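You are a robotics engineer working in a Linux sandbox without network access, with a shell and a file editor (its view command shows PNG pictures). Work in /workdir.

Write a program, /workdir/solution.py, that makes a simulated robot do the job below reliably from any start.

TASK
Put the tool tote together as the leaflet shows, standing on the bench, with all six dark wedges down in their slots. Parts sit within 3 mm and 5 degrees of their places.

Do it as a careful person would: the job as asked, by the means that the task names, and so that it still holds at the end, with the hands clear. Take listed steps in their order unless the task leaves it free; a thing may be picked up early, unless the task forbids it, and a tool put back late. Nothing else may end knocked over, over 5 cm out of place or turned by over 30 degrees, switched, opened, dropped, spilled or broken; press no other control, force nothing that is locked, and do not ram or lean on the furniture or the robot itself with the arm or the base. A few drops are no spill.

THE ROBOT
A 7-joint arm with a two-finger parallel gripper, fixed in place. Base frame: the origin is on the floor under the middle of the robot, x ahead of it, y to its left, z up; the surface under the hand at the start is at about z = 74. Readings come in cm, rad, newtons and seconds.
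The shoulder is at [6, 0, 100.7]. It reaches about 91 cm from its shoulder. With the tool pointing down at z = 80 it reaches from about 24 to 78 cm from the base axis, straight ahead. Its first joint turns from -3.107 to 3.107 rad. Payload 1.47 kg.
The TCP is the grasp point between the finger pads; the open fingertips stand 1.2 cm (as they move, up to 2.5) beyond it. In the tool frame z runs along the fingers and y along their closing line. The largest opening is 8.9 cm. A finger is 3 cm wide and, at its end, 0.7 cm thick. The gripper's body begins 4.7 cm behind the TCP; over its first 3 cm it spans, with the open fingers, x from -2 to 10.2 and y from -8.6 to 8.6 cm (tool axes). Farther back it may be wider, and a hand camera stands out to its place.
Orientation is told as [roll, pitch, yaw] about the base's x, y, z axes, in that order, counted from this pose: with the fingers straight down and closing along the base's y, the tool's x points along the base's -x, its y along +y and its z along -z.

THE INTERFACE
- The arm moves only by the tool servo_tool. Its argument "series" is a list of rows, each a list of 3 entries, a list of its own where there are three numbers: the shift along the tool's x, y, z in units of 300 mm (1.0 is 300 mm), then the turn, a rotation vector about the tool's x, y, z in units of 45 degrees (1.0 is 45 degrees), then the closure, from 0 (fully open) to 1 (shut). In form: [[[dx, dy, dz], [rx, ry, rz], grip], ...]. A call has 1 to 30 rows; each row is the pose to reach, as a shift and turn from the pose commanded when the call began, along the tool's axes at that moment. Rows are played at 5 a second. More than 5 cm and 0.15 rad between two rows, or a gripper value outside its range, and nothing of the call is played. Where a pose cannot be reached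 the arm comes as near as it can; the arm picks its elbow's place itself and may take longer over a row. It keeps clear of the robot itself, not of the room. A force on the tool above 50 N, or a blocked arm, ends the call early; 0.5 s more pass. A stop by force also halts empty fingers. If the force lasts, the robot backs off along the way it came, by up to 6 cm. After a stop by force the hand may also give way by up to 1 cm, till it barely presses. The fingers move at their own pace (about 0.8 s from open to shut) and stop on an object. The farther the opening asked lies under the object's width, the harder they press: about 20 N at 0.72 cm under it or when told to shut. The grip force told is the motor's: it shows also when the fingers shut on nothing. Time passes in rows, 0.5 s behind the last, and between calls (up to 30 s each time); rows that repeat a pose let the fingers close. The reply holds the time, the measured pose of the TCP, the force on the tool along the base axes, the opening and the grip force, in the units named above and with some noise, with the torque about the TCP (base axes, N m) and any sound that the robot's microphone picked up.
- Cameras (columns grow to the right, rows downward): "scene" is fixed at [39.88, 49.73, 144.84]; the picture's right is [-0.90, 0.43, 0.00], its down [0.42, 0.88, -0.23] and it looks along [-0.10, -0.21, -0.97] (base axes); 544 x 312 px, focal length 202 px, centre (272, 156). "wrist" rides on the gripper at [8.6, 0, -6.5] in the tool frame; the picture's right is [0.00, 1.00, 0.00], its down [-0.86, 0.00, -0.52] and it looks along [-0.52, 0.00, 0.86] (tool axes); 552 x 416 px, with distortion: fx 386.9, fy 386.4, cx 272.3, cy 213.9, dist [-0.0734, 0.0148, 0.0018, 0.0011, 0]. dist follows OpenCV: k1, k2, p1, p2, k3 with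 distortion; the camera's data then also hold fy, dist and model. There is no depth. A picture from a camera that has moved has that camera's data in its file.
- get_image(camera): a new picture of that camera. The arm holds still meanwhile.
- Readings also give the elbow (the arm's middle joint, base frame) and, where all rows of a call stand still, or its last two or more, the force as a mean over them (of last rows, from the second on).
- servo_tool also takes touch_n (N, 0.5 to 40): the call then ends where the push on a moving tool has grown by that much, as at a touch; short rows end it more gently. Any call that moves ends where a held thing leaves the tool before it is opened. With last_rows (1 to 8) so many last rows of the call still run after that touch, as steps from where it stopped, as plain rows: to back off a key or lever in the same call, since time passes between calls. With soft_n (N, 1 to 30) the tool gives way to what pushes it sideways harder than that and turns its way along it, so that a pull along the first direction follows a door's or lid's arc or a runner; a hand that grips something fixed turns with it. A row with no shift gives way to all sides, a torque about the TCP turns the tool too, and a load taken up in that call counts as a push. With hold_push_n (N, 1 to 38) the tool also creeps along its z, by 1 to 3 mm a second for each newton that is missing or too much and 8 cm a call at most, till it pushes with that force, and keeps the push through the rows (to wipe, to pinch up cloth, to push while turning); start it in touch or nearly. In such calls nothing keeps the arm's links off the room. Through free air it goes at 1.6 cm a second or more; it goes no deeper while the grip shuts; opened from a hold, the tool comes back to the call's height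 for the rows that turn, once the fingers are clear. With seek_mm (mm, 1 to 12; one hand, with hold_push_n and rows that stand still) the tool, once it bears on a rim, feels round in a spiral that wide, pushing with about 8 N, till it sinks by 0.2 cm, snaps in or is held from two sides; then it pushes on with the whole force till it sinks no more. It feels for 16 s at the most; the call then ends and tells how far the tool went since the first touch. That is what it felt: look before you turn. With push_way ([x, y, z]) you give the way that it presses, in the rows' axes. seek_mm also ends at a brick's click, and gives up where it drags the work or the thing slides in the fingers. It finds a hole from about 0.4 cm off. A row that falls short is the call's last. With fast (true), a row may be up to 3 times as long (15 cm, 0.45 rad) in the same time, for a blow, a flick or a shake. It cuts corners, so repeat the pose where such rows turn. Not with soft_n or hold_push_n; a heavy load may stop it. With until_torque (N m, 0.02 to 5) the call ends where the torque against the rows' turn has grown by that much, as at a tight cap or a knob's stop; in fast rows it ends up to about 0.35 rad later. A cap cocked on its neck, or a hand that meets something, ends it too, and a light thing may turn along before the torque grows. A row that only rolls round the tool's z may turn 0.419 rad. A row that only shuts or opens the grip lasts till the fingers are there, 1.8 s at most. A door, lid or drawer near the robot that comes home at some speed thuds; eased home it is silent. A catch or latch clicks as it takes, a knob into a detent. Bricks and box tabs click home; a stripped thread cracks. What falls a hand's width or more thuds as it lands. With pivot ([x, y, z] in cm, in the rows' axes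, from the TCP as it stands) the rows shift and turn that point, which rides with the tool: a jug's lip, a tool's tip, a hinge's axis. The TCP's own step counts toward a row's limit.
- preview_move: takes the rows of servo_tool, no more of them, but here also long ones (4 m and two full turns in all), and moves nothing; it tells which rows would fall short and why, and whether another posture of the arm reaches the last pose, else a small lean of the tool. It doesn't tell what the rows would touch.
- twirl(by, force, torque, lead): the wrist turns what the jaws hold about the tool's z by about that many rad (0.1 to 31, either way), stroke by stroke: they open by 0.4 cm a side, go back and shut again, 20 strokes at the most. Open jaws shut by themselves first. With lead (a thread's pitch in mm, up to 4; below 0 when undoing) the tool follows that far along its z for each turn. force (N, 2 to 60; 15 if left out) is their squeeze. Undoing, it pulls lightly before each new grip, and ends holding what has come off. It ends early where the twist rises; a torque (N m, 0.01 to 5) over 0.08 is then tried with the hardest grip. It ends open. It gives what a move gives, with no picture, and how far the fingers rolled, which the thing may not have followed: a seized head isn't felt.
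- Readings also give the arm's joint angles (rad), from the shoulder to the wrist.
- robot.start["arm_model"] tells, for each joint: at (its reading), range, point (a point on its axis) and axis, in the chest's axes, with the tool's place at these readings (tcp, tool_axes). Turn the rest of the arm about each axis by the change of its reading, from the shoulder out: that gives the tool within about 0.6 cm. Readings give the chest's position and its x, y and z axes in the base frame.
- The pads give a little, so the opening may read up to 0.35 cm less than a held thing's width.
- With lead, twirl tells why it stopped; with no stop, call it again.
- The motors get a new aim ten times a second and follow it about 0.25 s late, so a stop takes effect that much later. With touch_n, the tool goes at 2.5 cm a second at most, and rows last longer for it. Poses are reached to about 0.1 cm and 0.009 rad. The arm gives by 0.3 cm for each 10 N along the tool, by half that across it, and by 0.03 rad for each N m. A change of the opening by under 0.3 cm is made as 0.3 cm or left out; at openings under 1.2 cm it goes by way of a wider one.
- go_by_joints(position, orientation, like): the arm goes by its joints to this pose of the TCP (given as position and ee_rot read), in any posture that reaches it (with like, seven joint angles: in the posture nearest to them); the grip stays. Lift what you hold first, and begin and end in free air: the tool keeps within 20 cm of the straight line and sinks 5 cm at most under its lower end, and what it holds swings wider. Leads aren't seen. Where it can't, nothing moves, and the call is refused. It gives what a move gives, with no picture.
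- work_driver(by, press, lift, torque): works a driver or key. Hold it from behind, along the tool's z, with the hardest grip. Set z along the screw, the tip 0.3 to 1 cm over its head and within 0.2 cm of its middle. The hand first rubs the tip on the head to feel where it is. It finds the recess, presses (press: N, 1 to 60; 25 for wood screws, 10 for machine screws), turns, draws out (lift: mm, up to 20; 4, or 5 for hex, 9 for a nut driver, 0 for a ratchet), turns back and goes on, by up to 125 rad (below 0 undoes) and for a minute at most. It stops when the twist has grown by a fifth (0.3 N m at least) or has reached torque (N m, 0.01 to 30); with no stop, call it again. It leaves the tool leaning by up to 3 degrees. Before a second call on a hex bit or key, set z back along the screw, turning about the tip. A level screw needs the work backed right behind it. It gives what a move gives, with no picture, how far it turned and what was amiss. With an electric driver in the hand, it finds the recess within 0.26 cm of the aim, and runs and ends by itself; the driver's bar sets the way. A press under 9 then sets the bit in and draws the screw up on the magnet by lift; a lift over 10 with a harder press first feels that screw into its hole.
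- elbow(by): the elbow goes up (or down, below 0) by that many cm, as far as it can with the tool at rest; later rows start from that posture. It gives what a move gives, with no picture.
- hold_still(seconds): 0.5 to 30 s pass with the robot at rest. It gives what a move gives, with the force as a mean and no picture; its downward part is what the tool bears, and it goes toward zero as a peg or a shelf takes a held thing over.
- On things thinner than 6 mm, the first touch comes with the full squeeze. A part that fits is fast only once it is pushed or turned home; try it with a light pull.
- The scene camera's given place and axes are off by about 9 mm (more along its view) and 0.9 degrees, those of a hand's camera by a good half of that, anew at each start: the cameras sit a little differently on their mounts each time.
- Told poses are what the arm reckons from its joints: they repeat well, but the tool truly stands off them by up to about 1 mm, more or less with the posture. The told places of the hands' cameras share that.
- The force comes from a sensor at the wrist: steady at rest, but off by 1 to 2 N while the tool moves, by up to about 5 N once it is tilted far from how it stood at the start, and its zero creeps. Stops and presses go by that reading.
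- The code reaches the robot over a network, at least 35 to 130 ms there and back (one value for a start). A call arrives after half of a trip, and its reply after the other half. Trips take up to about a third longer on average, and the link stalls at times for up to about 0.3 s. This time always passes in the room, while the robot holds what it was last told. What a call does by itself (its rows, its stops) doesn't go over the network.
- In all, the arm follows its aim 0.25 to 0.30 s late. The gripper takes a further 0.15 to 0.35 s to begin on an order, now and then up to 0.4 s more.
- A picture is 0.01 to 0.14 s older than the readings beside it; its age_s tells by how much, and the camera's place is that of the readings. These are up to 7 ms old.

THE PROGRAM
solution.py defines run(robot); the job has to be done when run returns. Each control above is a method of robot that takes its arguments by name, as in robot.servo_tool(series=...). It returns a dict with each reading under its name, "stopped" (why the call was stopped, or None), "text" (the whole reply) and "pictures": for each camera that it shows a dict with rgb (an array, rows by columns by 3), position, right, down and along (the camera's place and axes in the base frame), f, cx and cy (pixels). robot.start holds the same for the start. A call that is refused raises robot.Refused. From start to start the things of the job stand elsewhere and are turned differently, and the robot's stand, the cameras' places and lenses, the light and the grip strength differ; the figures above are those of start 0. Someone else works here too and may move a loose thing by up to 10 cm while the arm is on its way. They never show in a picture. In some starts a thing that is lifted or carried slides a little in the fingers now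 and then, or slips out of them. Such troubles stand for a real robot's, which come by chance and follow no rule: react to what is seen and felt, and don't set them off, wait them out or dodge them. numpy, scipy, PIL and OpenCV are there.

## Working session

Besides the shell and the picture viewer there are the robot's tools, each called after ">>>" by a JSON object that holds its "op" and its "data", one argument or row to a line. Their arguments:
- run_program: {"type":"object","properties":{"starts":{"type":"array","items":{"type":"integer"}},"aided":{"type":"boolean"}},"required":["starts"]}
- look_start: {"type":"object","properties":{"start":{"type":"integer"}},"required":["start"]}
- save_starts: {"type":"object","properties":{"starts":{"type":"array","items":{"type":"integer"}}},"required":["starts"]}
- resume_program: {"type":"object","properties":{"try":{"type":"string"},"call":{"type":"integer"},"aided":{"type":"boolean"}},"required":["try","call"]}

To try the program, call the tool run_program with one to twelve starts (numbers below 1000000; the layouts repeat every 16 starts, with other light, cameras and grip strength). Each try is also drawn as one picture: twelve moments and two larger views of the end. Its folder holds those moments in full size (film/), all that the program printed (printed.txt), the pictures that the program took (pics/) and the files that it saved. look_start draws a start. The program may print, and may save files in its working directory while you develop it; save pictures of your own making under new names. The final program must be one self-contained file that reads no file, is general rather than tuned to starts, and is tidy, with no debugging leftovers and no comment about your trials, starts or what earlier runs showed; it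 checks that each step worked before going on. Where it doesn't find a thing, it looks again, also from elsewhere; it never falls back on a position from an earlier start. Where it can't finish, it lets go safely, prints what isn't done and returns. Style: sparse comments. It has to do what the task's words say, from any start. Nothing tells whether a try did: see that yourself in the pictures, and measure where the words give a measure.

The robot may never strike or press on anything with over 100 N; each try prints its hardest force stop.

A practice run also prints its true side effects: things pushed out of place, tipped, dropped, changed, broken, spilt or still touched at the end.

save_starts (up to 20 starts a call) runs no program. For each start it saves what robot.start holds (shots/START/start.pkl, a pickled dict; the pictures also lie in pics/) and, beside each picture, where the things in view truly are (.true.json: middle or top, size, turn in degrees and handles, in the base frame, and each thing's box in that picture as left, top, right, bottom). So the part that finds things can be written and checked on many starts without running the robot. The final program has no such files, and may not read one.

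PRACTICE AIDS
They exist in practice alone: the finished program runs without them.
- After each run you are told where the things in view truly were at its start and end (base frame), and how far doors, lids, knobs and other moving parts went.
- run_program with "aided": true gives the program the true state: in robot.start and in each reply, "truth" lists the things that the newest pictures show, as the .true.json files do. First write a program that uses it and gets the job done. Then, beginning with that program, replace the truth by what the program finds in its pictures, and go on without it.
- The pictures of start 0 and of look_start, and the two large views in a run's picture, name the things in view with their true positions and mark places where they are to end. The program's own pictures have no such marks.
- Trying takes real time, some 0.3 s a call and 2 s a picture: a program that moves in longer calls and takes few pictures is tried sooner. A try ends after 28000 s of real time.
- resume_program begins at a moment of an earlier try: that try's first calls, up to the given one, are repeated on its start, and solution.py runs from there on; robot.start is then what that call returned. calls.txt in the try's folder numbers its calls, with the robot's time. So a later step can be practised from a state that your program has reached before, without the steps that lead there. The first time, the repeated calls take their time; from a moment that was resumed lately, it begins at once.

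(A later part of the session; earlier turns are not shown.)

>>> {"op": "run_program", "data": {
  "starts": [353,360,361,362,363,364,365,366,367,368,369,370]
}}

```text
start 353: the program ran to its end; ended at 1577 s after 837 calls; force stops 0; side effects: none; picture: runs/053_start353/film.png
truly, at the start (base frame, cm): tote bottom middle [55.5, 32.7, 76.0], turned -56.0 degrees; tote end middle [44.4, 55.3, 82.2], turned -46.0 degrees; tote end middle [78.9, 22.1, 82.2], turned 137.0 degrees; grooved side middle [39.0, 56.9, 76.7], turned 41.0 degrees; grooved side middle [76.1, 8.9, 76.7], turned 42.0 degrees; tote divider middle [32.5, 57.7, 76.0], turned 39.0 degrees; tote divider middle [85.7, 5.2, 76.0], turned 48.0 degrees; handle bar middle [73.0, 23.7, 74.8], turned -136.0 degrees; tusk wedge middle [66.1, 46.4, 76.1], turned 43.0 degrees; tusk wedge middle [33.5, 42.6, 76.1], turned -71.0 degrees; tusk wedge middle [53.1, 50.2, 76.1], turned 44.0 degrees; tusk wedge middle [29.6, 33.5, 76.1], turned -119.0 degrees; tusk wedge middle [67.6, 12.7, 76.1], turned 130.0 degrees; tusk wedge middle [65.6, 38.4, 76.1], turned -12.0 degrees
truly, at the end (base frame, cm): tote bottom middle [55.7, 32.2, 76.0], turned -56.0 degrees; tote end middle [49.5, 41.2, 82.2], turned -55.0 degrees; tote end middle [61.8, 23.3, 82.2], turned 124.0 degrees; grooved side middle [60.3, 35.5, 79.3], turned 124.0 degrees; grooved side middle [51.0, 29.1, 79.3], turned -56.0 degrees; tote divider middle [53.7, 35.1, 80.0], turned 35.0 degrees; tote divider middle [57.6, 29.5, 80.0], turned -145.0 degrees; handle bar middle [55.7, 32.2, 88.2], turned 124.0 degrees; tusk wedge middle [50.9, 43.7, 77.9], turned -55.0 degrees; tusk wedge middle [46.6, 40.8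, 77.9], turned -55.0 degrees; tusk wedge middle [48.8, 42.2, 88.9], turned -55.0 degrees; key stand middle [46.8, 22.8, 75.4], turned -45.0 degrees; leaflet middle [76.5, 57.7, 87.3], turned -48.0 degrees
The tote is assembled.
seated 13 cpu 234

start 360: the program ran to its end; ended at 1742 s after 888 calls; force stops 0; side effects: none; picture: runs/053_start360/film.png
truly, at the start (base frame, cm): tote bottom middle [51.7, 41.2, 76.0], turned 110.0 degrees; tote end middle [36.0, 53.1, 82.2], turned -47.0 degrees; tote end middle [72.7, 21.8, 82.2], turned 135.0 degrees; grooved side middle [33.9, 59.7, 76.7], turned 50.0 degrees; grooved side middle [72.3, 13.2, 76.7], turned 43.0 degrees; tote divider middle [28.3, 61.6, 76.0], turned -154.0 degrees; tote divider middle [70.6, 0.0, 76.0], turned -88.0 degrees; handle bar middle [46.4, 24.8, 74.8], turned -50.0 degrees; tusk wedge middle [55.1, 9.4, 76.1], turned -169.0 degrees; tusk wedge middle [61.8, 12.3, 76.1], turned -22.0 degrees; tusk wedge middle [30.8, 41.4, 76.1], turned -43.0 degrees; tusk wedge middle [60.4, 19.1, 76.1], turned -146.0 degrees; tusk wedge middle [57.4, 4.0, 76.1], turned -135.0 degrees; tusk wedge middle [74.0, 8.1, 76.1], turned 73.0 degrees
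truly, at the end (base frame, cm): tote bottom middle [51.6, 40.6, 76.0], turned 126.0 degrees; tote end middle [45.3, 49.3, 82.2], turned -54.0 degrees; tote end middle [58.0, 31.9, 82.2], turned 127.0 degrees; grooved side middle [56.2, 43.9, 79.3], turned 126.0 degrees; grooved side middle [47.1, 37.2, 79.3], turned -54.0 degrees; tote divider middle [49.7, 43.4, 80.0], turned -144.0 degrees; tote divider middle [53.7, 37.8, 80.0], turned -144.0 degrees; handle bar middle [51.7, 40.5, 88.2], turned -54.0 degrees; tusk wedge middle [46.5, 51.9, 77.9], turned -54.0 degrees; tusk wedge middle [42.4, 48.8, 77.9], turned -54.0 degrees; tusk wedge middle [58.8, 30.8, 88.9], turned 126.0 degrees; tusk wedge middle [44.5, 50.3, 88.9], turned 126.0 degrees; leaflet middle [77.5, 49.4, 87.3], turned -40.0 degrees; key stand middle [39.7, 22.8, 75.4], turned -45.0 degrees
Trying again: the wedge slipped out.
Trying again: the divider has slid in the fingers.
Trying again: the wedge slipped out.
Trying again: the wedge slipped out.
The tote is assembled.
seated 13 cpu 271

start 361: the program ran to its end; ended at 1692 s after 893 calls; force stops 0; side effects: none; picture: runs/053_start361/film.png
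truly, at the start (base frame, cm): tote bottom middle [53.1, -9.2, 76.0], turned 117.0 degrees; tote end middle [51.0, 15.3, 82.2], turned -89.0 degrees; tote end middle [51.0, -30.4, 82.2], turned 108.0 degrees; grooved side middle [38.1, 23.0, 76.7], turned -4.0 degrees; grooved side middle [54.0, -39.4, 76.7], turned -1.0 degrees; tote divider middle [47.5, 9.4, 76.0], turned 14.0 degrees; tote divider middle [50.8, -43.9, 76.0], turned 16.0 degrees; handle bar middle [38.6, -20.0, 74.8], turned -91.0 degrees; tusk wedge middle [32.8, 15.0, 76.1], turned -46.0 degrees; tusk wedge middle [39.1, 9.6, 76.1], turned 137.0 degrees; tusk wedge middle [28.5, -35.9, 76.1], turned 124.0 degrees; tusk wedge middle [34.1, -18.4, 76.1], turned -144.0 degrees; tusk wedge middle [34.3, 10.5, 76.1], turned 82.0 degrees; tusk wedge middle [35.5, -44.8, 76.1], turned -35.0 degrees; key stand middle [29.2, -7.0, 75.4], turned -90.0 degrees; leaflet middle [77.9, -10.4, 87.3], turned -91.0 degrees
truly, at the end (base frame, cm): tote bottom middle [56.5, -9.6, 76.0], turned 91.0 degrees; tote end middle [56.2, 1.2, 82.2], turned -88.0 degrees; tote end middle [56.7, -20.4, 82.2], turned 91.0 degrees; grooved side middle [50.8, -9.7, 79.3], turned -89.0 degrees; grooved side middle [62.1, -9.3, 79.2], turned 91.0 degrees; tote divider middle [56.6, -12.9, 80.0], turned 2.0 degrees; tote divider middle [56.4, -6.1, 80.0], turned 2.0 degrees; handle bar middle [56.5, -9.6, 88.2], turned -89.0 degrees; tusk wedge middle [56.2, 2.5, 88.9], turned 92.0 degrees; tusk wedge middle [54.1, -21.8, 77.9], turned 91.0 degrees; tusk wedge middle [59.4, -21.7, 77.9], turned 91.0 degrees; tusk wedge middle [56.8, -21.7, 88.9], turned -89.0 degrees; leaflet middle [77.9, -10.4, 87.3], turned -91.0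 degrees; key stand middle [29.2, -7.0, 75.4], turned -90.0 degrees
Trying again: things have moved.
Trying again: the wedge slipped out.
Trying again: the divider sticks.
The tote is assembled.
seated 13 cpu 270

start 362: the program ran to its end; ended at 2295 s after 1095 calls; force stops 0; side effects: none; picture: runs/053_start362/film.png
truly, at the start (base frame, cm): tote bottom middle [39.9, 39.6, 76.0], turned -37.0 degrees; tote end middle [27.4, 57.5, 82.2], turned -15.0 degrees; tote end middle [59.8, 31.9, 82.2], turned 143.0 degrees; grooved side middle [28.2, 71.8, 76.7], turned 33.0 degrees; grooved side middle [57.4, 16.5, 76.7], turned 34.0 degrees; tote divider middle [13.6, 60.6, 76.0], turned -28.0 degrees; tote divider middle [83.4, 26.7, 76.0], turned 77.0 degrees; handle bar middle [29.5, 35.5, 74.8], turned -45.0 degrees; tusk wedge middle [37.9, 61.5, 76.1], turned 36.0 degrees; tusk wedge middle [9.5, 50.1, 76.1], turned 171.0 degrees; tusk wedge middle [41.0, 11.7, 76.1], turned 127.0 degrees; tusk wedge middle [54.3, 42.1, 76.1], turned -14.0 degrees; tusk wedge middle [38.7, 15.5, 76.1], turned -136.0 degrees; tusk wedge middle [9.1, 44.3, 76.1], turned 109.0 degrees; key stand middle [25.6, 29.9, 75.4], turned -45.0 degrees
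truly, at the end (base frame, cm): tote bottom middle [40.0, 39.7, 76.0], turned -36.0 degrees; tote end middle [31.2, 46.0, 82.2], turned -36.0 degrees; tote end middle [48.7, 33.3, 82.2], turned 144.0 degrees; grooved side middle [43.2, 44.3, 79.3], turned 144.0 degrees; grooved side middle [36.5, 35.2, 79.3], turned -36.0 degrees; tote divider middle [37.2, 41.8, 80.0], turned 54.0 degrees; tote divider middle [42.6, 37.8, 80.0], turned -126.0 degrees; handle bar middle [40.0, 39.6, 88.2], turned 144.0 degrees; tusk wedge middle [30.2, 46.8, 88.9], turned 144.0 degrees; tusk wedge middle [49.8, 32.5, 88.9], turned 144.0 degrees; key stand middle [25.6, 29.9, 75.4], turned -45.0 degrees; leaflet middle [59.7, 62.0, 87.3], turned -40.0 degrees
Trying again: things have moved.
Trying again: the end slipped out.
Trying again: the wedge slipped out.
Trying again: the wedge slipped out.
Trying again: no grip on the wedge.
The tote is assembled.
seated 13 cpu 326

start 363: the program ran to its end; ended at 1626 s after 877 calls; force stops 0; side effects: none; picture: runs/053_start363/film.png
truly, at the start (base frame, cm): tote bottom middle [41.5, 33.1, 76.0], turned -48.0 degrees; tote end middle [32.5, 58.5, 82.2], turned -51.0 degrees; tote end middle [58.9, 22.2, 82.2], turned 121.0 degrees; grooved side middle [27.2, 61.8, 76.7], turned 44.0 degrees; grooved side middle [66.1, 15.3, 76.7], turned 56.0 degrees; tote divider middle [16.8, 41.3, 76.0], turned 2.0 degrees; tote divider middle [79.0, 8.4, 76.0], turned 115.0 degrees; handle bar middle [34.3, 24.9, 74.8], turned -43.0 degrees; tusk wedge middle [25.8, 16.3, 76.1], turned 106.0 degrees; tusk wedge middle [45.9, 49.2, 76.1], turned 161.0 degrees; tusk wedge middle [47.8, 12.0, 76.1], turned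 39.0 degrees; tusk wedge middle [42.2, 45.1, 76.1], turned -154.0 degrees; tusk wedge middle [50.9, 7.7, 76.1], turned -90.0 degrees; tusk wedge middle [21.8, 20.3, 76.1], turned 82.0 degrees; key stand middle [29.1, 19.2, 75.4], turned -45.0 degrees
truly, at the end (base frame, cm): tote bottom middle [41.1, 33.3, 76.0], turned -49.0 degrees; tote end middle [33.9, 41.4, 82.2], turned -48.0 degrees; tote end middle [48.2, 25.2, 82.2], turned 132.0 degrees; grooved side middle [36.9, 29.6, 79.3], turned -49.0 degrees; grooved side middle [45.3, 37.0, 79.3], turned 131.0 degrees; tote divider middle [38.9, 35.8, 80.0], turned 41.0 degrees; tote divider middle [43.3, 30.7, 80.0], turned -139.0 degrees; handle bar middle [41.1, 33.3, 88.2], turned 131.0 degrees; tusk wedge middle [35.0, 44.1, 77.9], turned 132.0 degrees; tusk wedge middle [33.1, 42.4, 88.9], turned -48.0 degrees; tusk wedge middle [31.1, 40.7, 77.9], turned -48.0 degrees; key stand middle [29.1, 19.2, 75.4], turned -45.0 degrees; leaflet middle [60.9, 58.4, 87.3], turned -46.0 degrees
Trying again: the side sticks.
The tote is assembled.
seated 13 cpu 198

start 364: the program ran to its end; ended at 1523 s after 783 calls; force stops 0; side effects: none; picture: runs/053_start364/film.png
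truly, at the start (base frame, cm): tote bottom middle [44.9, 37.1, 76.0], turned 123.0 degrees; tote end middle [25.6, 51.9, 82.2], turned -51.0 degrees; tote end middle [55.5, 13.3, 82.2], turned 125.0 degrees; grooved side middle [21.8, 54.9, 76.7], turned 45.0 degrees; grooved side middle [64.1, 10.9, 76.7], turned 43.0 degrees; tote divider middle [21.8, 64.0, 76.0], turned -135.0 degrees; tote divider middle [74.2, 2.4, 76.0], turned 180.0 degrees; handle bar middle [34.0, 30.9, 74.8], turned -52.0 degrees; tusk wedge middle [14.3, 38.6, 76.1], turned -133.0 degrees; tusk wedge middle [24.0, 17.5, 76.1], turned 175.0 degrees; tusk wedge middle [44.4, 15.3, 76.1], turned 126.0 degrees; tusk wedge middle [45.0, 1.4, 76.1], turned 143.0 degrees; tusk wedge middle [66.3, 19.5, 76.1], turned -77.0 degrees; tusk wedge middle [51.0, 0.6, 76.1], turned -144.0 degrees; key stand middle [29.1, 19.2, 75.4], turned -45.0 degrees
truly, at the end (base frame, cm): tote bottom middle [44.7, 37.0, 76.0], turned 124.0 degrees; tote end middle [38.7, 46.0, 82.2], turned -56.0 degrees; grooved side middle [49.3, 40.3, 79.3], turned 124.0 degrees; grooved side middle [40.0, 34.0, 79.3], turned -56.0 degrees; tote divider middle [42.8, 40.0, 80.0], turned -146.0 degrees; tote divider middle [46.6, 34.3, 80.0], turned -146.0 degrees; handle bar middle [44.7, 37.0, 88.2], turned 124.0 degrees; tusk wedge middle [38.0, 47.1, 88.9], turned 125.0 degrees; tusk wedge middle [40.1, 48.5, 77.9], turned -56.0 degrees; leaflet middle [55.6, 58.6, 87.3], turned -37.0 degrees; key stand middle [29.1, 19.2, 75.4], turned -45.0 degrees
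Trying again: the wedge has slid in the fingers.
The tote is assembled.
seated 13 cpu 254

start 365: the program ran to its end; ended at 1705 s after 891 calls; force stops 0; side effects: none; picture: runs/053_start365/film.png
truly, at the start (base frame, cm): tote bottom middle [47.1, 32.6, 76.0], turned 134.0 degrees; tote end middle [32.1, 47.3, 82.2], turned -56.0 degrees; tote end middle [62.6, 21.7, 82.2], turned 123.0 degrees; grooved side middle [21.8, 59.8, 76.7], turned 64.0 degrees; grooved side middle [70.0, 18.3, 76.7], turned 42.0 degrees; tote divider middle [15.8, 40.7, 76.0], turned 134.0 degrees; tote divider middle [79.4, 11.5, 76.0], turned -8.0 degrees; handle bar middle [34.1, 24.2, 74.8], turned -45.0 degrees; tusk wedge middle [12.8, 37.0, 76.1], turned 73.0 degrees; tusk wedge middle [47.5, 10.7, 76.1], turned -26.0 degrees; tusk wedge middle [56.4, 11.4, 76.1], turned -75.0 degrees; tusk wedge middle [57.0, 35.0, 76.1], turned -83.0 degrees; tusk wedge middle [41.3, 26.5, 76.1], turned 30.0 degrees; tusk wedge middle [30.6, 35.5, 76.1], turned 113.0 degrees; key stand middle [29.1, 19.2, 75.4], turned -45.0 degrees
truly, at the end (base frame, cm): tote bottom middle [46.9, 32.4, 76.0], turned 135.0 degrees; tote end middle [39.3, 40.1, 82.2], turned -45.0 degrees; tote end middle [54.5, 24.7, 82.2], turned 135.0 degrees; grooved side middle [42.9, 28.5, 79.3], turned -45.0 degrees; grooved side middle [50.9, 36.4, 79.3], turned 135.0 degrees; tote divider middle [44.6, 34.9, 80.0], turned 45.0 degrees; tote divider middle [49.3, 30.0, 80.0], turned -135.0 degrees; handle bar middle [46.9, 32.4, 88.2], turned -45.0 degrees; tusk wedge middle [40.3, 42.9, 77.9], turned 135.0 degrees; tusk wedge middle [55.5, 23.8, 88.9], turned -45.0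 degrees; tusk wedge middle [36.6, 39.2, 77.9], turned -45.0 degrees; tusk wedge middle [38.3, 40.9, 88.9], turned 135.0 degrees; leaflet middle [57.5, 55.9, 87.3], turned -48.0 degrees; key stand middle [29.1, 19.2, 75.4], turned -45.0 degrees
Trying again: the wedge slipped out.
Trying again: things have moved.
The tote is assembled.
seated 13 cpu 272

start 366: the program ran to its end; ended at 1681 s after 865 calls; force stops 0; side effects: none; picture: runs/053_start366/film.png
truly, at the start (base frame, cm): tote bottom middle [46.8, 26.7, 76.0], turned 136.0 degrees; tote end middle [38.6, 53.4, 82.2], turned -39.0 degrees; tote end middle [61.6, 11.8, 82.2], turned 126.0 degrees; grooved side middle [30.0, 54.0, 76.7], turned 51.0 degrees; grooved side middle [68.1, 7.3, 76.7], turned 30.0 degrees; tote divider middle [14.8, 42.5, 76.0], turned 100.0 degrees; tote divider middle [51.7, 6.8, 76.0], turned 137.0 degrees; handle bar middle [56.3, 34.6, 74.8], turned 133.0 degrees; tusk wedge middle [44.1, 9.3, 76.1], turned 178.0 degrees; tusk wedge middle [29.3, 39.6, 76.1], turned -73.0 degrees; tusk wedge middle [33.6, 25.7, 76.1], turned -41.0 degrees; tusk wedge middle [17.8, 27.2, 76.1], turned -49.0 degrees; tusk wedge middle [36.3, 19.3, 76.1], turned 169.0 degrees; tusk wedge middle [43.8, 16.8, 76.1], turned 41.0 degrees; key stand middle [32.7, 15.7, 75.4], turned -45.0 degrees
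truly, at the end (base frame, cm): tote bottom middle [45.9, 27.0, 76.0], turned 136.0 degrees; tote end middle [38.2, 34.5, 82.2], turned -43.0 degrees; tote end middle [53.7, 19.4, 82.2], turned 135.0 degrees; grooved side middle [49.7, 31.1, 79.2], turned 136.0 degrees; grooved side middle [42.0, 22.9, 79.3], turned -44.0 degrees; tote divider middle [43.4, 29.4, 80.0], turned 47.0 degrees; tote divider middle [48.4, 24.7, 80.0], turned -133.0 degrees; handle bar middle [45.9, 27.0, 88.2], turned -44.0 degrees; tusk wedge middle [39.3, 21.4, 74.6], turned 78.0 degrees; tusk wedge middle [39.1, 37.3, 77.9], turned 137.0 degrees; tusk wedge middle [35.4, 33.6, 77.9], turned -44.0 degrees; key stand middle [32.7, 15.7, 75.4], turned -45.0 degrees; leaflet middle [69.9, 41.1, 87.3], turned -46.0 degrees
Trying again: the wedge slipped out.
Trying again: the side has slid in the fingers.
Trying again: the divider has slid in the fingers.
Trying again: things have moved.
Trying again: the wedge cannot be moved.
Trying again: the wedge cannot be moved.
Trying again: the wedge cannot be moved.
Trying again: the wedge cannot be moved.
Trying again: the wedge cannot be moved.
Trying again: the wedge cannot be moved.
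Trying again: the wedge cannot be moved.
Trying again: the wedge cannot be moved.
Trying again: the wedge cannot be moved.
Trying again: the wedge cannot be moved.
Trying again: the wedge cannot be moved.
seated 12 cpu 353

start 367: the program ran to its end; ended at 1530 s after 801 calls; force stops 0; side effects: none; picture: runs/053_start367/film.png
truly, at the start (base frame, cm): tote bottom middle [46.8, 38.0, 76.0], turned -43.0 degrees; tote end middle [32.9, 63.9, 82.2], turned -41.0 degrees; tote end middle [57.7, 23.8, 82.2], turned 136.0 degrees; grooved side middle [21.6, 59.4, 76.7], turned 46.0 degrees; grooved side middle [56.6, 12.3, 76.7], turned 59.0 degrees; tote divider middle [34.6, 78.3, 76.0], turned 177.0 degrees; tote divider middle [80.2, 24.8, 76.0], turned 65.0 degrees; handle bar middle [33.3, 33.8, 74.8], turned -47.0 degrees; tusk wedge middle [37.8, 54.0, 76.1], turned 4.0 degrees; tusk wedge middle [69.0, 9.0, 76.1], turned -97.0 degrees; key stand middle [29.1, 26.3, 75.4], turned -45.0 degrees
truly, at the end (base frame, cm): tote bottom middle [51.2, 40.5, 76.0], turned -42.0 degrees; tote end middle [43.2, 47.8, 82.2], turned -42.0 degrees; tote end middle [59.2, 33.3, 82.2], turned 137.0 degrees; grooved side middle [55.0, 44.7, 79.3], turned 138.0 degrees; grooved side middle [47.4, 36.4, 79.3], turned -42.0 degrees; tote divider middle [48.7, 42.9, 80.0], turned -132.0 degrees; tote divider middle [53.7, 38.3, 80.0], turned 48.0 degrees; handle bar middle [51.2, 40.6, 88.2], turned -42.0 degrees; tusk wedge middle [42.2, 48.7, 88.9], turned -42.0 degrees; leaflet middle [65.2, 53.3, 87.3], turned -47.0 degrees; key stand middle [29.1, 26.3, 75.4], turned -45.0 degrees
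Trying again: things have moved.
Trying again: things have moved.
The tote is assembled.
seated 13 cpu 216

start 368: the program ran to its end; ended at 1409 s after 740 calls; force stops 0; side effects: none; picture: runs/053_start368/film.png
truly, at the start (base frame, cm): tote bottom middle [51.6, 35.4, 76.0], turned -54.0 degrees; tote end middle [37.3, 60.6, 82.2], turned -43.0 degrees; tote end middle [72.5, 29.3, 82.2], turned 135.0 degrees; grooved side middle [30.4, 65.2, 76.7], turned 42.0 degrees; grooved side middle [68.6, 17.5, 76.7], turned 48.0 degrees; tote divider middle [53.5, 48.0, 76.0], turned 138.0 degrees; tote divider middle [74.7, 8.4, 76.0], turned -147.0 degrees; handle bar middle [42.4, 28.4, 74.8], turned -50.0 degrees; tusk wedge middle [40.2, 53.1, 76.1], turned -76.0 degrees; tusk wedge middle [23.3, 46.3, 76.1], turned 10.0 degrees; tusk wedge middle [25.9, 43.2, 76.1], turned -35.0 degrees; tusk wedge middle [54.0, 15.2, 76.1], turned 167.0 degrees; tusk wedge middle [30.5, 46.4, 76.1], turned -154.0 degrees; tusk wedge middle [57.3, 9.5, 76.1], turned 5.0 degrees; key stand middle [36.2, 26.3, 75.4], turned -45.0 degrees
truly, at the end (base frame, cm): tote bottom middle [51.6, 35.1, 76.0], turned -53.0 degrees; tote end middle [45.2, 43.7, 82.2], turned -53.0 degrees; tote end middle [58.0, 26.4, 82.2], turned 126.0 degrees; grooved side middle [47.2, 31.7, 79.3], turned -54.0 degrees; grooved side middle [56.2, 38.3, 79.3], turned 126.0 degrees; tote divider middle [49.7, 37.7, 80.0], turned 36.0 degrees; tote divider middle [53.7, 32.2, 80.0], turned -144.0 degrees; handle bar middle [51.6, 35.0, 88.2], turned -54.0 degrees; tusk wedge middle [46.5, 46.4, 77.9], turned -53.0 degrees; tusk wedge middle [42.3, 43.3, 77.9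], turned -53.0 degrees; tusk wedge middle [44.4, 44.8, 88.9], turned 127.0 degrees; leaflet middle [64.6, 62.5, 87.3], turned -51.0 degrees; key stand middle [36.2, 26.3, 75.4], turned -45.0 degrees
The tote is assembled.
seated 13 cpu 215

start 369: the program ran to its end; ended at 1560 s after 838 calls; force stops 0; side effects: none; picture: runs/053_start369/film.png
truly, at the start (base frame, cm): tote bottom middle [55.5, 32.8, 76.0], turned -56.0 degrees; tote end middle [44.4, 55.4, 82.2], turned -46.0 degrees; tote end middle [78.9, 22.1, 82.2], turned 137.0 degrees; grooved side middle [38.9, 56.9, 76.7], turned 41.0 degrees; grooved side middle [76.1, 8.9, 76.7], turned 42.0 degrees; tote divider middle [32.5, 57.8, 76.0], turned 39.0 degrees; tote divider middle [85.7, 5.3, 76.0], turned 48.0 degrees; handle bar middle [72.9, 23.8, 74.8], turned -136.0 degrees; tusk wedge middle [66.1, 46.4, 76.1], turned 43.0 degrees; tusk wedge middle [53.1, 50.2, 76.1], turned 44.0 degrees; tusk wedge middle [67.6, 12.7, 76.1], turned 130.0 degrees; tusk wedge middle [65.6, 38.5, 76.1], turned -12.0 degrees; key stand middle [46.8, 22.8, 75.4], turned -45.0 degrees
truly, at the end (base frame, cm): tote bottom middle [55.7, 32.5, 76.0], turned -54.0 degrees; tote end middle [49.4, 41.3, 82.2], turned -54.0 degrees; tote end middle [62.1, 23.8, 82.2], turned 126.0 degrees; grooved side middle [60.3, 35.9, 79.3], turned 126.0 degrees; grooved side middle [51.2, 29.2, 79.3], turned -54.0 degrees; tote divider middle [53.7, 35.3, 80.0], turned 36.0 degrees; tote divider middle [57.7, 29.8, 80.0], turned 36.0 degrees; handle bar middle [55.7, 32.5, 88.2], turned 126.0 degrees; tusk wedge middle [50.7, 43.8, 77.9], turned -54.0 degrees; tusk wedge middle [46.5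, 40.8, 77.9], turned -54.0 degrees; tusk wedge middle [62.8, 22.7, 88.9], turned 126.0 degrees; tusk wedge middle [48.6, 42.3, 88.9], turned -54.0 degrees; key stand middle [46.8, 22.8, 75.4], turned -45.0 degrees; leaflet middle [76.5, 57.7, 87.3], turned -48.0 degrees
The tote is assembled.
seated 13 cpu 227

start 370: the program ran to its end; ended at 2382 s after 1325 calls; force stops 0; side effects: none; picture: runs/053_start370/film.png
truly, at the start (base frame, cm): tote bottom middle [45.6, 49.3, 76.0], turned 129.0 degrees; tote end middle [31.6, 62.6, 82.2], turned -58.0 degrees; tote end middle [65.7, 28.5, 82.2], turned 149.0 degrees; grooved side middle [24.5, 71.0, 76.7], turned 46.0 degrees; grooved side middle [72.3, 22.2, 76.7], turned 60.0 degrees; tote divider middle [17.0, 49.8, 76.0], turned 161.0 degrees; tote divider middle [78.3, 4.9, 76.0], turned -125.0 degrees; handle bar middle [41.5, 34.1, 74.8], turned -31.0 degrees; tusk wedge middle [25.3, 64.6, 76.1], turned 127.0 degrees; tusk wedge middle [29.2, 47.3, 76.1], turned -89.0 degrees; tusk wedge middle [57.5, 33.2, 76.1], turned -151.0 degrees; tusk wedge middle [25.0, 54.5, 76.1], turned 25.0 degrees; tusk wedge middle [64.2, 39.0, 76.1], turned -61.0 degrees; tusk wedge middle [54.6, 16.5, 76.1], turned -71.0 degrees; key stand middle [32.7, 29.9, 75.4], turned -45.0 degrees
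truly, at the end (base frame, cm): tote bottom middle [45.2, 46.2, 76.0], turned 134.0 degrees; tote end middle [37.6, 54.0, 82.2], turned -46.0 degrees; tote end middle [52.7, 38.5, 82.2], turned 134.0 degrees; grooved side middle [41.1, 42.5, 79.3], turned -46.0 degrees; grooved side middle [49.1, 50.3, 79.3], turned 134.0 degrees; tote divider middle [47.4, 43.9, 80.0], turned -136.0 degrees; tote divider middle [42.7, 48.8, 80.0], turned 44.0 degrees; handle bar middle [45.2, 46.3, 88.2], turned -46.0 degrees; tusk wedge middle [36.7, 55.0, 88.9], turned 134.0 degrees; tusk wedge middle [34.8, 53.1, 77.9], turned -46.0 degrees; tusk wedge middle [38.6, 56.8, 77.9], turned -46.0 degrees; tusk wedge middle [53.6, 37.6, 88.9], turned 134.0 degrees; leaflet middle [70.5, 60.1, 87.3], turned -51.0 degrees; key stand middle [32.7, 29.9, 75.4], turned -45.0 degrees
Trying again: the divider does not enter.
Trying again: the divider does not enter.
Trying again: the divider does not enter.
Trying again: the divider does not enter.
The tote is assembled.
seated 13 cpu 308
```

```bash
cd /workdir; grep -n "TROUBLE\|== next\|take \|found\|find " runs/053_start366/log.txt | tail -n 50 | cut -c1-190; cat src/50_plan.py | sed -n 1,250p
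```

```text
158: 354 == next wedge done 5 clock 658.3 cpu 105
159: 354 take wedge [17.8, 27.2, 76.0] G [1.66, 0.0, 4.77] tilt 0.26 w 2.4 goal 0.7
174: 386 == next side done 6 clock 733.2 cpu 113
175: 386 take side [68.1, 7.2, 76.6] G [-1.3, 0.0, 4.85] tilt 0.0 w 1.2 goal 0.0
181: 396 TROUBLE the side has slid in the fingers
189: 410 == next side done 6 clock 786.0 cpu 118
190: 410 take side [30.6, 42.5, 76.6] G [-1.3, 0.0, 4.85] tilt 0.0 w 1.2 goal 0.0
215: 470 == next side done 7 clock 877.9 cpu 123
216: 470 take side [29.9, 54.0, 76.6] G [-1.3, 0.0, 4.85] tilt 0.0 w 1.2 goal 0.0
241: 532 == next divider done 8 clock 986.7 cpu 136
242: 532 take divider [51.7, 6.7, 75.9] G [-0.0, 0.0, 2.85] tilt 0.0 w 1.2 goal 0.0
263: 582 == next divider done 9 clock 1070.9 cpu 141
264: 582 take divider [14.7, 42.4, 75.9] G [-0.0, 0.0, 2.85] tilt 0.0 w 1.2 goal 0.0
270: 594 TROUBLE the divider has slid in the fingers
277: 607 == next divider done 9 clock 1129.0 cpu 144
278: 607 take divider [30.3, 42.4, 75.9] G [-0.0, 0.0, 2.85] tilt 0.0 w 1.2 goal 0.0
300: 656 == next handle bar done 10 clock 1202.0 cpu 149
301: 656 take handle bar [62.0, 29.0, 74.7] G [-7.5, 0.0, 2.6] tilt 0.01 w 2.4 goal 20.9
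329: 697 == next handle bar done 10 clock 1275.6 cpu 159
330: 697 take handle bar [30.7, 41.9, 86.9] G [9.0, 0.0, 1.75] tilt 0.11 w 2.4 goal 4.6
355: 730 == next handle bar done 10 clock 1333.1 cpu 166
356: 730 take handle bar [42.7, 30.2, 88.2] G [-7.5, 0.0, 1.75] tilt 0.01 w 2.4 goal 2.6
358: 734 TROUBLE things have moved
359: 734 == next handle bar done 10 clock 1343.7 cpu 168
360: 734 take handle bar [42.6, 30.3, 87.9] G [-7.5, 0.0, 1.75] tilt 0.06 w 2.4 goal 2.6
381: 772 == next handle bar done 10 clock 1399.3 cpu 179
389: 783 == next wedge done 11 clock 1429.8 cpu 190
390: 783 take wedge [43.7, 16.7, 76.0] G [0.08, 0.0, 5.82] tilt 0.26 w 2.4 goal 0.7
405: 821 == next wedge done 12 clock 1502.5 cpu 197
407: 821 TROUBLE the wedge cannot be moved
408: 821 == next wedge done 12 clock 1502.5 cpu 212
410: 821 TROUBLE the wedge cannot be moved
411: 821 == next wedge done 12 clock 1502.5 cpu 220
413: 821 TROUBLE the wedge cannot be moved
414: 821 == next wedge done 12 clock 1502.5 cpu 229
416: 821 TROUBLE the wedge cannot be moved
420: 836 == next wedge done 12 clock 1563.0 cpu 255
422: 836 TROUBLE the wedge cannot be moved
423: 836 == next wedge done 12 clock 1563.0 cpu 264
425: 836 TROUBLE the wedge cannot be moved
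426: 836 == next wedge done 12 clock 1563.0 cpu 273
428: 836 TROUBLE the wedge cannot be moved
432: 851 == next wedge done 12 clock 1622.7 cpu 300
434: 851 TROUBLE the wedge cannot be moved
435: 851 == next wedge done 12 clock 1622.7 cpu 309
437: 851 TROUBLE the wedge cannot be moved
438: 851 == next wedge done 12 clock 1622.7 cpu 318
440: 851 TROUBLE the wedge cannot be moved
444: 865 == next wedge done 12 clock 1681.2 cpu 344
446: 865 TROUBLE the wedge cannot be moved

# ---------------------------------------------------------------- planning

HOVER, SPARE = 6.0, 1.4
FIXTURES = (STAND, LEAFLET)


class Seat:
    """Where a part belongs in the bottom's frame, and the straight way in.

    way points back out. gates are the depths still to go at which the part has to enter something.
    leads are the points of the part that enter first; each follows a host, the seat of another part.
    short is the depth at which the fingers let go: a wedge drops the last bit, the bar is pushed.
    A board goes into its grooves heel first, with its toe higher by rise.
    """

    def __init__(self, step, shape, T, way, aside, start, gates, leads, hosts=()):
        self.step, self.shape, self.T, self.way, self.aside, self.start = step, shape, T, way, aside, start
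        self.gates, self.leads, self.hosts = gates, np.array(leads, float), hosts
        self.steepest = {WEDGE: 0.7, END: 0.3}.get(shape, 0.05)
        self.short = {WEDGE: 0.7, HANDLE: 2.6}.get(shape, 0.0)
        self.rise = {SIDE: 1.0, DIVIDER: 0.6}.get(shape, 0.0)
        self.thing, self.misses, self.stance = None, 0, np.eye(4)
        if self.rise:
            heel, toe = self.leads
            along = unit(toe - heel)
            self.stance = shift(0.15 * along) @ spin_about(heel, self.rise / norm(toe - heel) * np.cross(along, Z))


def leaflet_steps():
    signs = (1, -1)

    def place(x, y, z, quarters):
        return shift(x, y, z) @ spin(quarters * QUARTER * Z)

    ends = [Seat(0, END, place(10.7 * s, 0, 0, s + 1), s * X, Z, 5.8, [4.0], [(0.7, 2.6 * t, 3.3) for t in signs])
            for s in signs]
    wedges = [Seat(1, WEDGE, place(12.085 * s, 2.6 * t, 1.8, s - 1), Z, s * X, 3.0, [2.2], [(0, 0, 0)])
              for s in signs for t in signs]
    sides = [Seat(2, SIDE, place(0, 5.6 * t, 2.6, t + 1), Z, t * Y, 11.0, [9.85],
                  [(-10.45 * s * t, 0, 0) for s in signs], ends) for t in signs]
    dividers = [Seat(3, DIVIDER, place(3.4 * s, 0, 4, s), Z, -s * X, 4.9, [4.0],
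                     [(5.35 * s * t, 0, 0) for t in signs], sides) for s in signs]
    handle = Seat(4, HANDLE, shift(0, 0, 13.4), X, Z, 26.4, [25.4, 4.0], [(10.7 * s, 0, 0.8) for s in signs], ends)
    keys = [Seat(5, WEDGE, place(12.085 * s, 0, 12.8, s - 1), Z, s * X, 4.2, [2.2], [(0, 0, 0)], [handle])
            for s in signs]
    return [ends, wedges, sides, dividers, [handle], keys]


def distance_between(a, b):
    return a.shape.gap(b.shape, inv(a.T) @ b.T, 15)


def tilts(poses):
    return np.arccos(np.clip(-poses[..., 2, 2], -1, 1))


def usable(poses, widths, level, steepest=1.1):
    """Which tool poses are steep enough and clear of the bench."""
    good, widths = tilts(poses) < steepest, np.broadcast_to(widths, len(poses))
    for width in np.unique(widths):
        points = np.concatenate([solid.hull for opening in (width, width + SPARE) for solid in hand(opening)])
        some = good & (widths == width)
        good[some] = (poses[some, 2, :3] @ points.T).min(1) + poses[some, 2, 3] > level + 0.17
    return good


@functools.lru_cache(None)
def clear_grips(step):
    """Which grips leave room between the hand and the parts that are in place by this step."""
    steps = leaflet_steps()
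    seat = steps[step][0]
    parts = [Thing(BOTTOM, np.eye(4))] + [other for seats in steps[:step + 1] for other in seats if other is not seat]
    grasps = grasps_of(seat.shape)
    clear = tilts(seat.T @ grasps.G) < seat.steepest
    for i in np.nonzero(clear & (seat.shape is not HANDLE))[0]:
        home, width = shift(seat.short * seat.way) @ seat.T @ grasps.G[i], grasps.width[i]
        stages = [(home, width), (home, width + SPARE), (home @ shift(0, 0, -3), width + SPARE),
                  (shift((seat.start - seat.short) * seat.way) @ home, width)]
        clear[i] = all(hand_gap(part.shape, inv(T) @ part.T, opening, 0.3) > 0.2
                       for T, opening in stages for part in parts)
    return clear


def working_poses():
    """The farthest poses of the hand round the tote, in the bottom's frame."""
    poses = [shift(15.4, y, 12) @ spin(0.26 * Y) for y in (2.6, -2.6)] + [shift(13.5, 0, 24), shift(19, 0, 16.5)]
    return np.array([spin((turn + np.pi) * Z) @ T @ spin(np.pi * Z) @ DOWN for turn in (0, np.pi) for T in poses])


class Plan:
    """Take the thing, seen as `twin`, at `grip` in its frame; hold it by G; bring it to `goal`."""

    def __init__(self, thing, twin, G, width, goal, cost, blockers, skew=np.eye(4)):
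        self.thing, self.twin, self.G, self.width, self.goal = thing, twin, G, width, goal
        self.cost, self.blockers, self.grip = cost + 1.5 * len(blockers), blockers, G @ skew


class Planner(Lookout):
    def __init__(self, robot):
        super().__init__(robot)
        self.steps, self.site, self.skyline, self.bumps = leaflet_steps(), None, None, []

    def loose(self, shape=None):
        return [thing for thing in self.things if thing not in self.tote()
                and thing.shape not in FIXTURES and shape in (None, thing.shape)]

    def open_seats(self, shape=None):
        """The empty seats of the first step that has any."""
        steps = ([seat for seat in step if not seat.thing and shape in (None, seat.shape)] for step in self.steps)
        return next(filter(None, steps), [])

    def tote_to_be(self):
        site = self.bottom.T if self.site is None else self.site
        return [Thing(BOTTOM, site)] + [Thing(seat.shape, site @ seat.T) for step in self.steps[:3] for seat in step]

    def place_of(self, seat, left=0.0):
        """The seat's pose as its hosts really stand, with a depth left to go."""
        T = self.bottom.T @ seat.T
        if seat.hosts and all(host.thing for host in seat.hosts):
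            drawn = carry(T, seat.leads)
            real = np.array([carry(host.thing.T @ inv(host.T) @ seat.T, lead)
                             for host, lead in zip(seat.hosts, seat.leads)])
            turn = np.cross(unit(drawn[-1] - drawn[0]), unit(real[-1] - real[0]))
            T = shift(real.mean(0)) @ spin(turn) @ shift(-drawn.mean(0)) @ T
        return T @ shift(left * seat.way @ seat.T[:3, :3])

    def way_out(self, seat):
        return self.bottom.T[:3, :3] @ seat.way

    def approach(self, seat):
        """Where a part waits before it goes in."""
        aside = self.bottom.T[:3, :3] @ seat.aside * {WEDGE: 1.6, END: 2.2}.get(seat.shape, 0.5)
        return shift(aside) @ self.place_of(seat, seat.start)

    def depth_left(self, seat, T):
        mark = seat.leads.mean(0) if seat.shape is END else seat.shape.middle
        return (carry(inv(self.place_of(seat)) @ T, mark) - mark) @ (seat.way @ seat.T[:3, :3])

    def astray(self, seat, T):
        """How far the leads of a part at T are off their way."""
        on_way = self.place_of(seat, self.depth_left(seat, T))
        return min(norm(carry(T @ twin, seat.leads) - carry(on_way, seat.leads)).max() for twin in seat.shape.twins)

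    def in_holes(self, seat, T):
        """For each end, whether a bar at T is in its hole."""
        holes = carry(inv(T) @ self.place_of(seat), seat.leads) - HANDLE.middle
        return (np.abs(holes) < (14.6, 0.8, 0.8)).all(1)

    def engaged(self, seat, T):
        """Whether a part at T has entered the seat, if only by a little."""
        if seat.shape is HANDLE:
            return self.in_holes(seat, T).any()
        return -4 < self.depth_left(seat, T) < seat.gates[0] - 0.1 and self.astray(seat, T) < 0.5

    def workable(self, poses, widths, steepest=1.1, backs=(HOVER, 0)):
        """Which tool poses are usable and within reach, as is the way back from them."""
        good = usable(poses, widths, self.level, steepest)
        good &= self.beyond_fence(poses[:, :3, 3] - 55 * poses[:, :3, 2]) < 4  # the elbow swings the way the hand leans
        for back in backs:
            if good.any():
                q, reached = self.arm.solve(poses[good] @ shift(0, 0, -back))
                links = self.arm.links(q)
                clear = (links[..., 2] > np.maximum(self.skyline(links), self.level + 9)).all(1)
                good[good] = reached & (clear | (tilts(poses[good]) < 0.35))
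        return good

    def hindrances(self, poses, width, fixed):
        """The loose things in the way of the open hand at these poses, or None if a fixed thing is."""
        found, fixtures = set(), [thing for thing in self.things if thing.shape in FIXTURES]
        for T in poses:
            def near(things, gap):
                return {t for t in things if hand_gap(t.shape, inv(T) @ t.T, width + SPARE, 0.5) < gap}

            if (self.beyond_fence(carry(T, hand(width + SPARE)[1].hull)).max() > 10
                    or near(fixed, 0.15) or near(fixtures, 0.45)):
                return None
            found |= near(set(self.loose()) - set(fixed), 0.45)
        return found

    def in_the_way_of(self, thing, grip, width, fixed):
        """The same for the way to a grip on a thing, and for the closing fingers.

        A grip at which they have met something twice is not tried again.
        """
        bumps = sum(norm((T - grip)[:3, 3]) < 2 and np.abs(np.diag(inv(T) @ grip)).min() > 0.94 for T in self.bumps)
        pinched = {other for other in self.things
                   if other is not thing and hand(width)[0].gap(other.shape, inv(grip) @ other.T, 0.3) < -0.1}
        if bumps < 2 and pinched <= set(self.loose()) - set(fixed):
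            found = self.hindrances([grip @ shift(0, 0, -back) for back in (0, 2, 4, HOVER)], width, fixed)
            return None if found is None else found | pinched

    def burden(self, thing):
        """The loose things that lie or lean on this one."""
        return {other for other in self.loose() if other.middle[2] > thing.middle[2] + 0.2
                and abs(other.T[2, 2]) < 0.999 and thing.shape.gap(other.shape, inv(thing.T) @ other.T, 0.3) < 0.2}

    def swept(self, shape, poses, gap=0.8):
        """The things other than the tote that a part would meet at these poses."""
        return {thing for thing in self.things if thing not in self.tote()
                and any(shape.gap(thing.shape, inv(T) @ thing.T, gap + 0.1) < gap for T in poses)}

    def grip_costs(self, shape, T):
        """Steep, broad grips over the middle are the best."""
        grasps = grasps_of(shape)
        poses = T @ grasps.G
        lever = norm((poses[:, :3, 3] + 1.5 * poses[:, :3, 2] - carry(T, shape.middle))[:, :2])
        hard_to_see = 0.9 * np.abs(grasps.G[:, 0, 1]) if shape is WEDGE else 0
        variety = self.unrest * self.dice.random(len(poses))  # so that a plan that fails is not made again and again
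        return tilts(poses) + 0.12 * lever - 0.7 * np.log(grasps.area) + hard_to_see + variety

    def stroke_from(self, seat, tool):
        """How far the fingers can carry the bar from here before they come up to an end."""
        along = (tool[..., :3, 3] - self.place_of(seat)[:3, 3]) @ self.way_out(seat)
        return along - np.where(along > 11, 13.45, -7.95)

    def strokes(self, seat, left, homes):
        """For each grip on the bar, the depth that is left at the end of its stroke."""
        way = self.way_out(seat)
        along = (homes[:, :3, 3] - self.place_of(seat)[:3, 3]) @ way
        until = np.maximum(seat.short, left - self.stroke_from(seat, shift(left * way) @ homes))
        sees_tip = (homes[:, :3, 0] @ way < -0.9) & (np.abs(along + 7.5) < 0.8)
        for gate in seat.gates:
            if left > gate - 0.3:
                until = np.where(sees_tip, until, np.maximum(until, gate + 0.6))
        return until

    def seat_grips(self, seat, left):
        """The grips that suit the seat, best first: index, cost and the depth that they leave."""
        grasps, place = grasps_of(seat.shape), self.place_of(seat)
        homes, way = place @ grasps.G, self.way_out(seat)
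        until = self.strokes(seat, left, homes) if seat.shape is HANDLE else np.full(len(homes), seat.short)
        good = clear_grips(seat.step) & ((until == seat.short) | (until < min(left, seat.gates[0]) - 2))
        for depth, backs in (np.full(len(homes), left), (1.5, 0)), (until, (HOVER, 0)):
            poses = homes[good]
            poses[:, :3, 3] += np.outer(depth[good], way)
            good[good] = self.workable(poses, grasps.width[good], backs=backs)
        costs = self.grip_costs(seat.shape, place) + until
        if seat.shape is HANDLE:
            costs -= homes[:, :3, 0] @ way  # better with the tote in view
        return sorted(((i, costs[i], until[i]) for i in np.nonzero(good)[0]), key=lambda row: row[1])

    def plan_fitting(self, seat, things, left):
        """The best way to bring one of these things to the seat, or None."""
        grasps, rows = grasps_of(seat.shape), self.seat_grips(seat, left)
        swept = self.swept(seat.shape, [self.place_of(seat, depth) for depth in np.linspace(0, left + 0.6, 12)])
        if not rows or (seat.shape is HANDLE and swept - set(self.loose())):
            return None
        index, swept, options = np.array([row[0] for row in rows]), swept & set(self.loose()), []
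        homes = self.place_of(seat) @ grasps.G[index]
```

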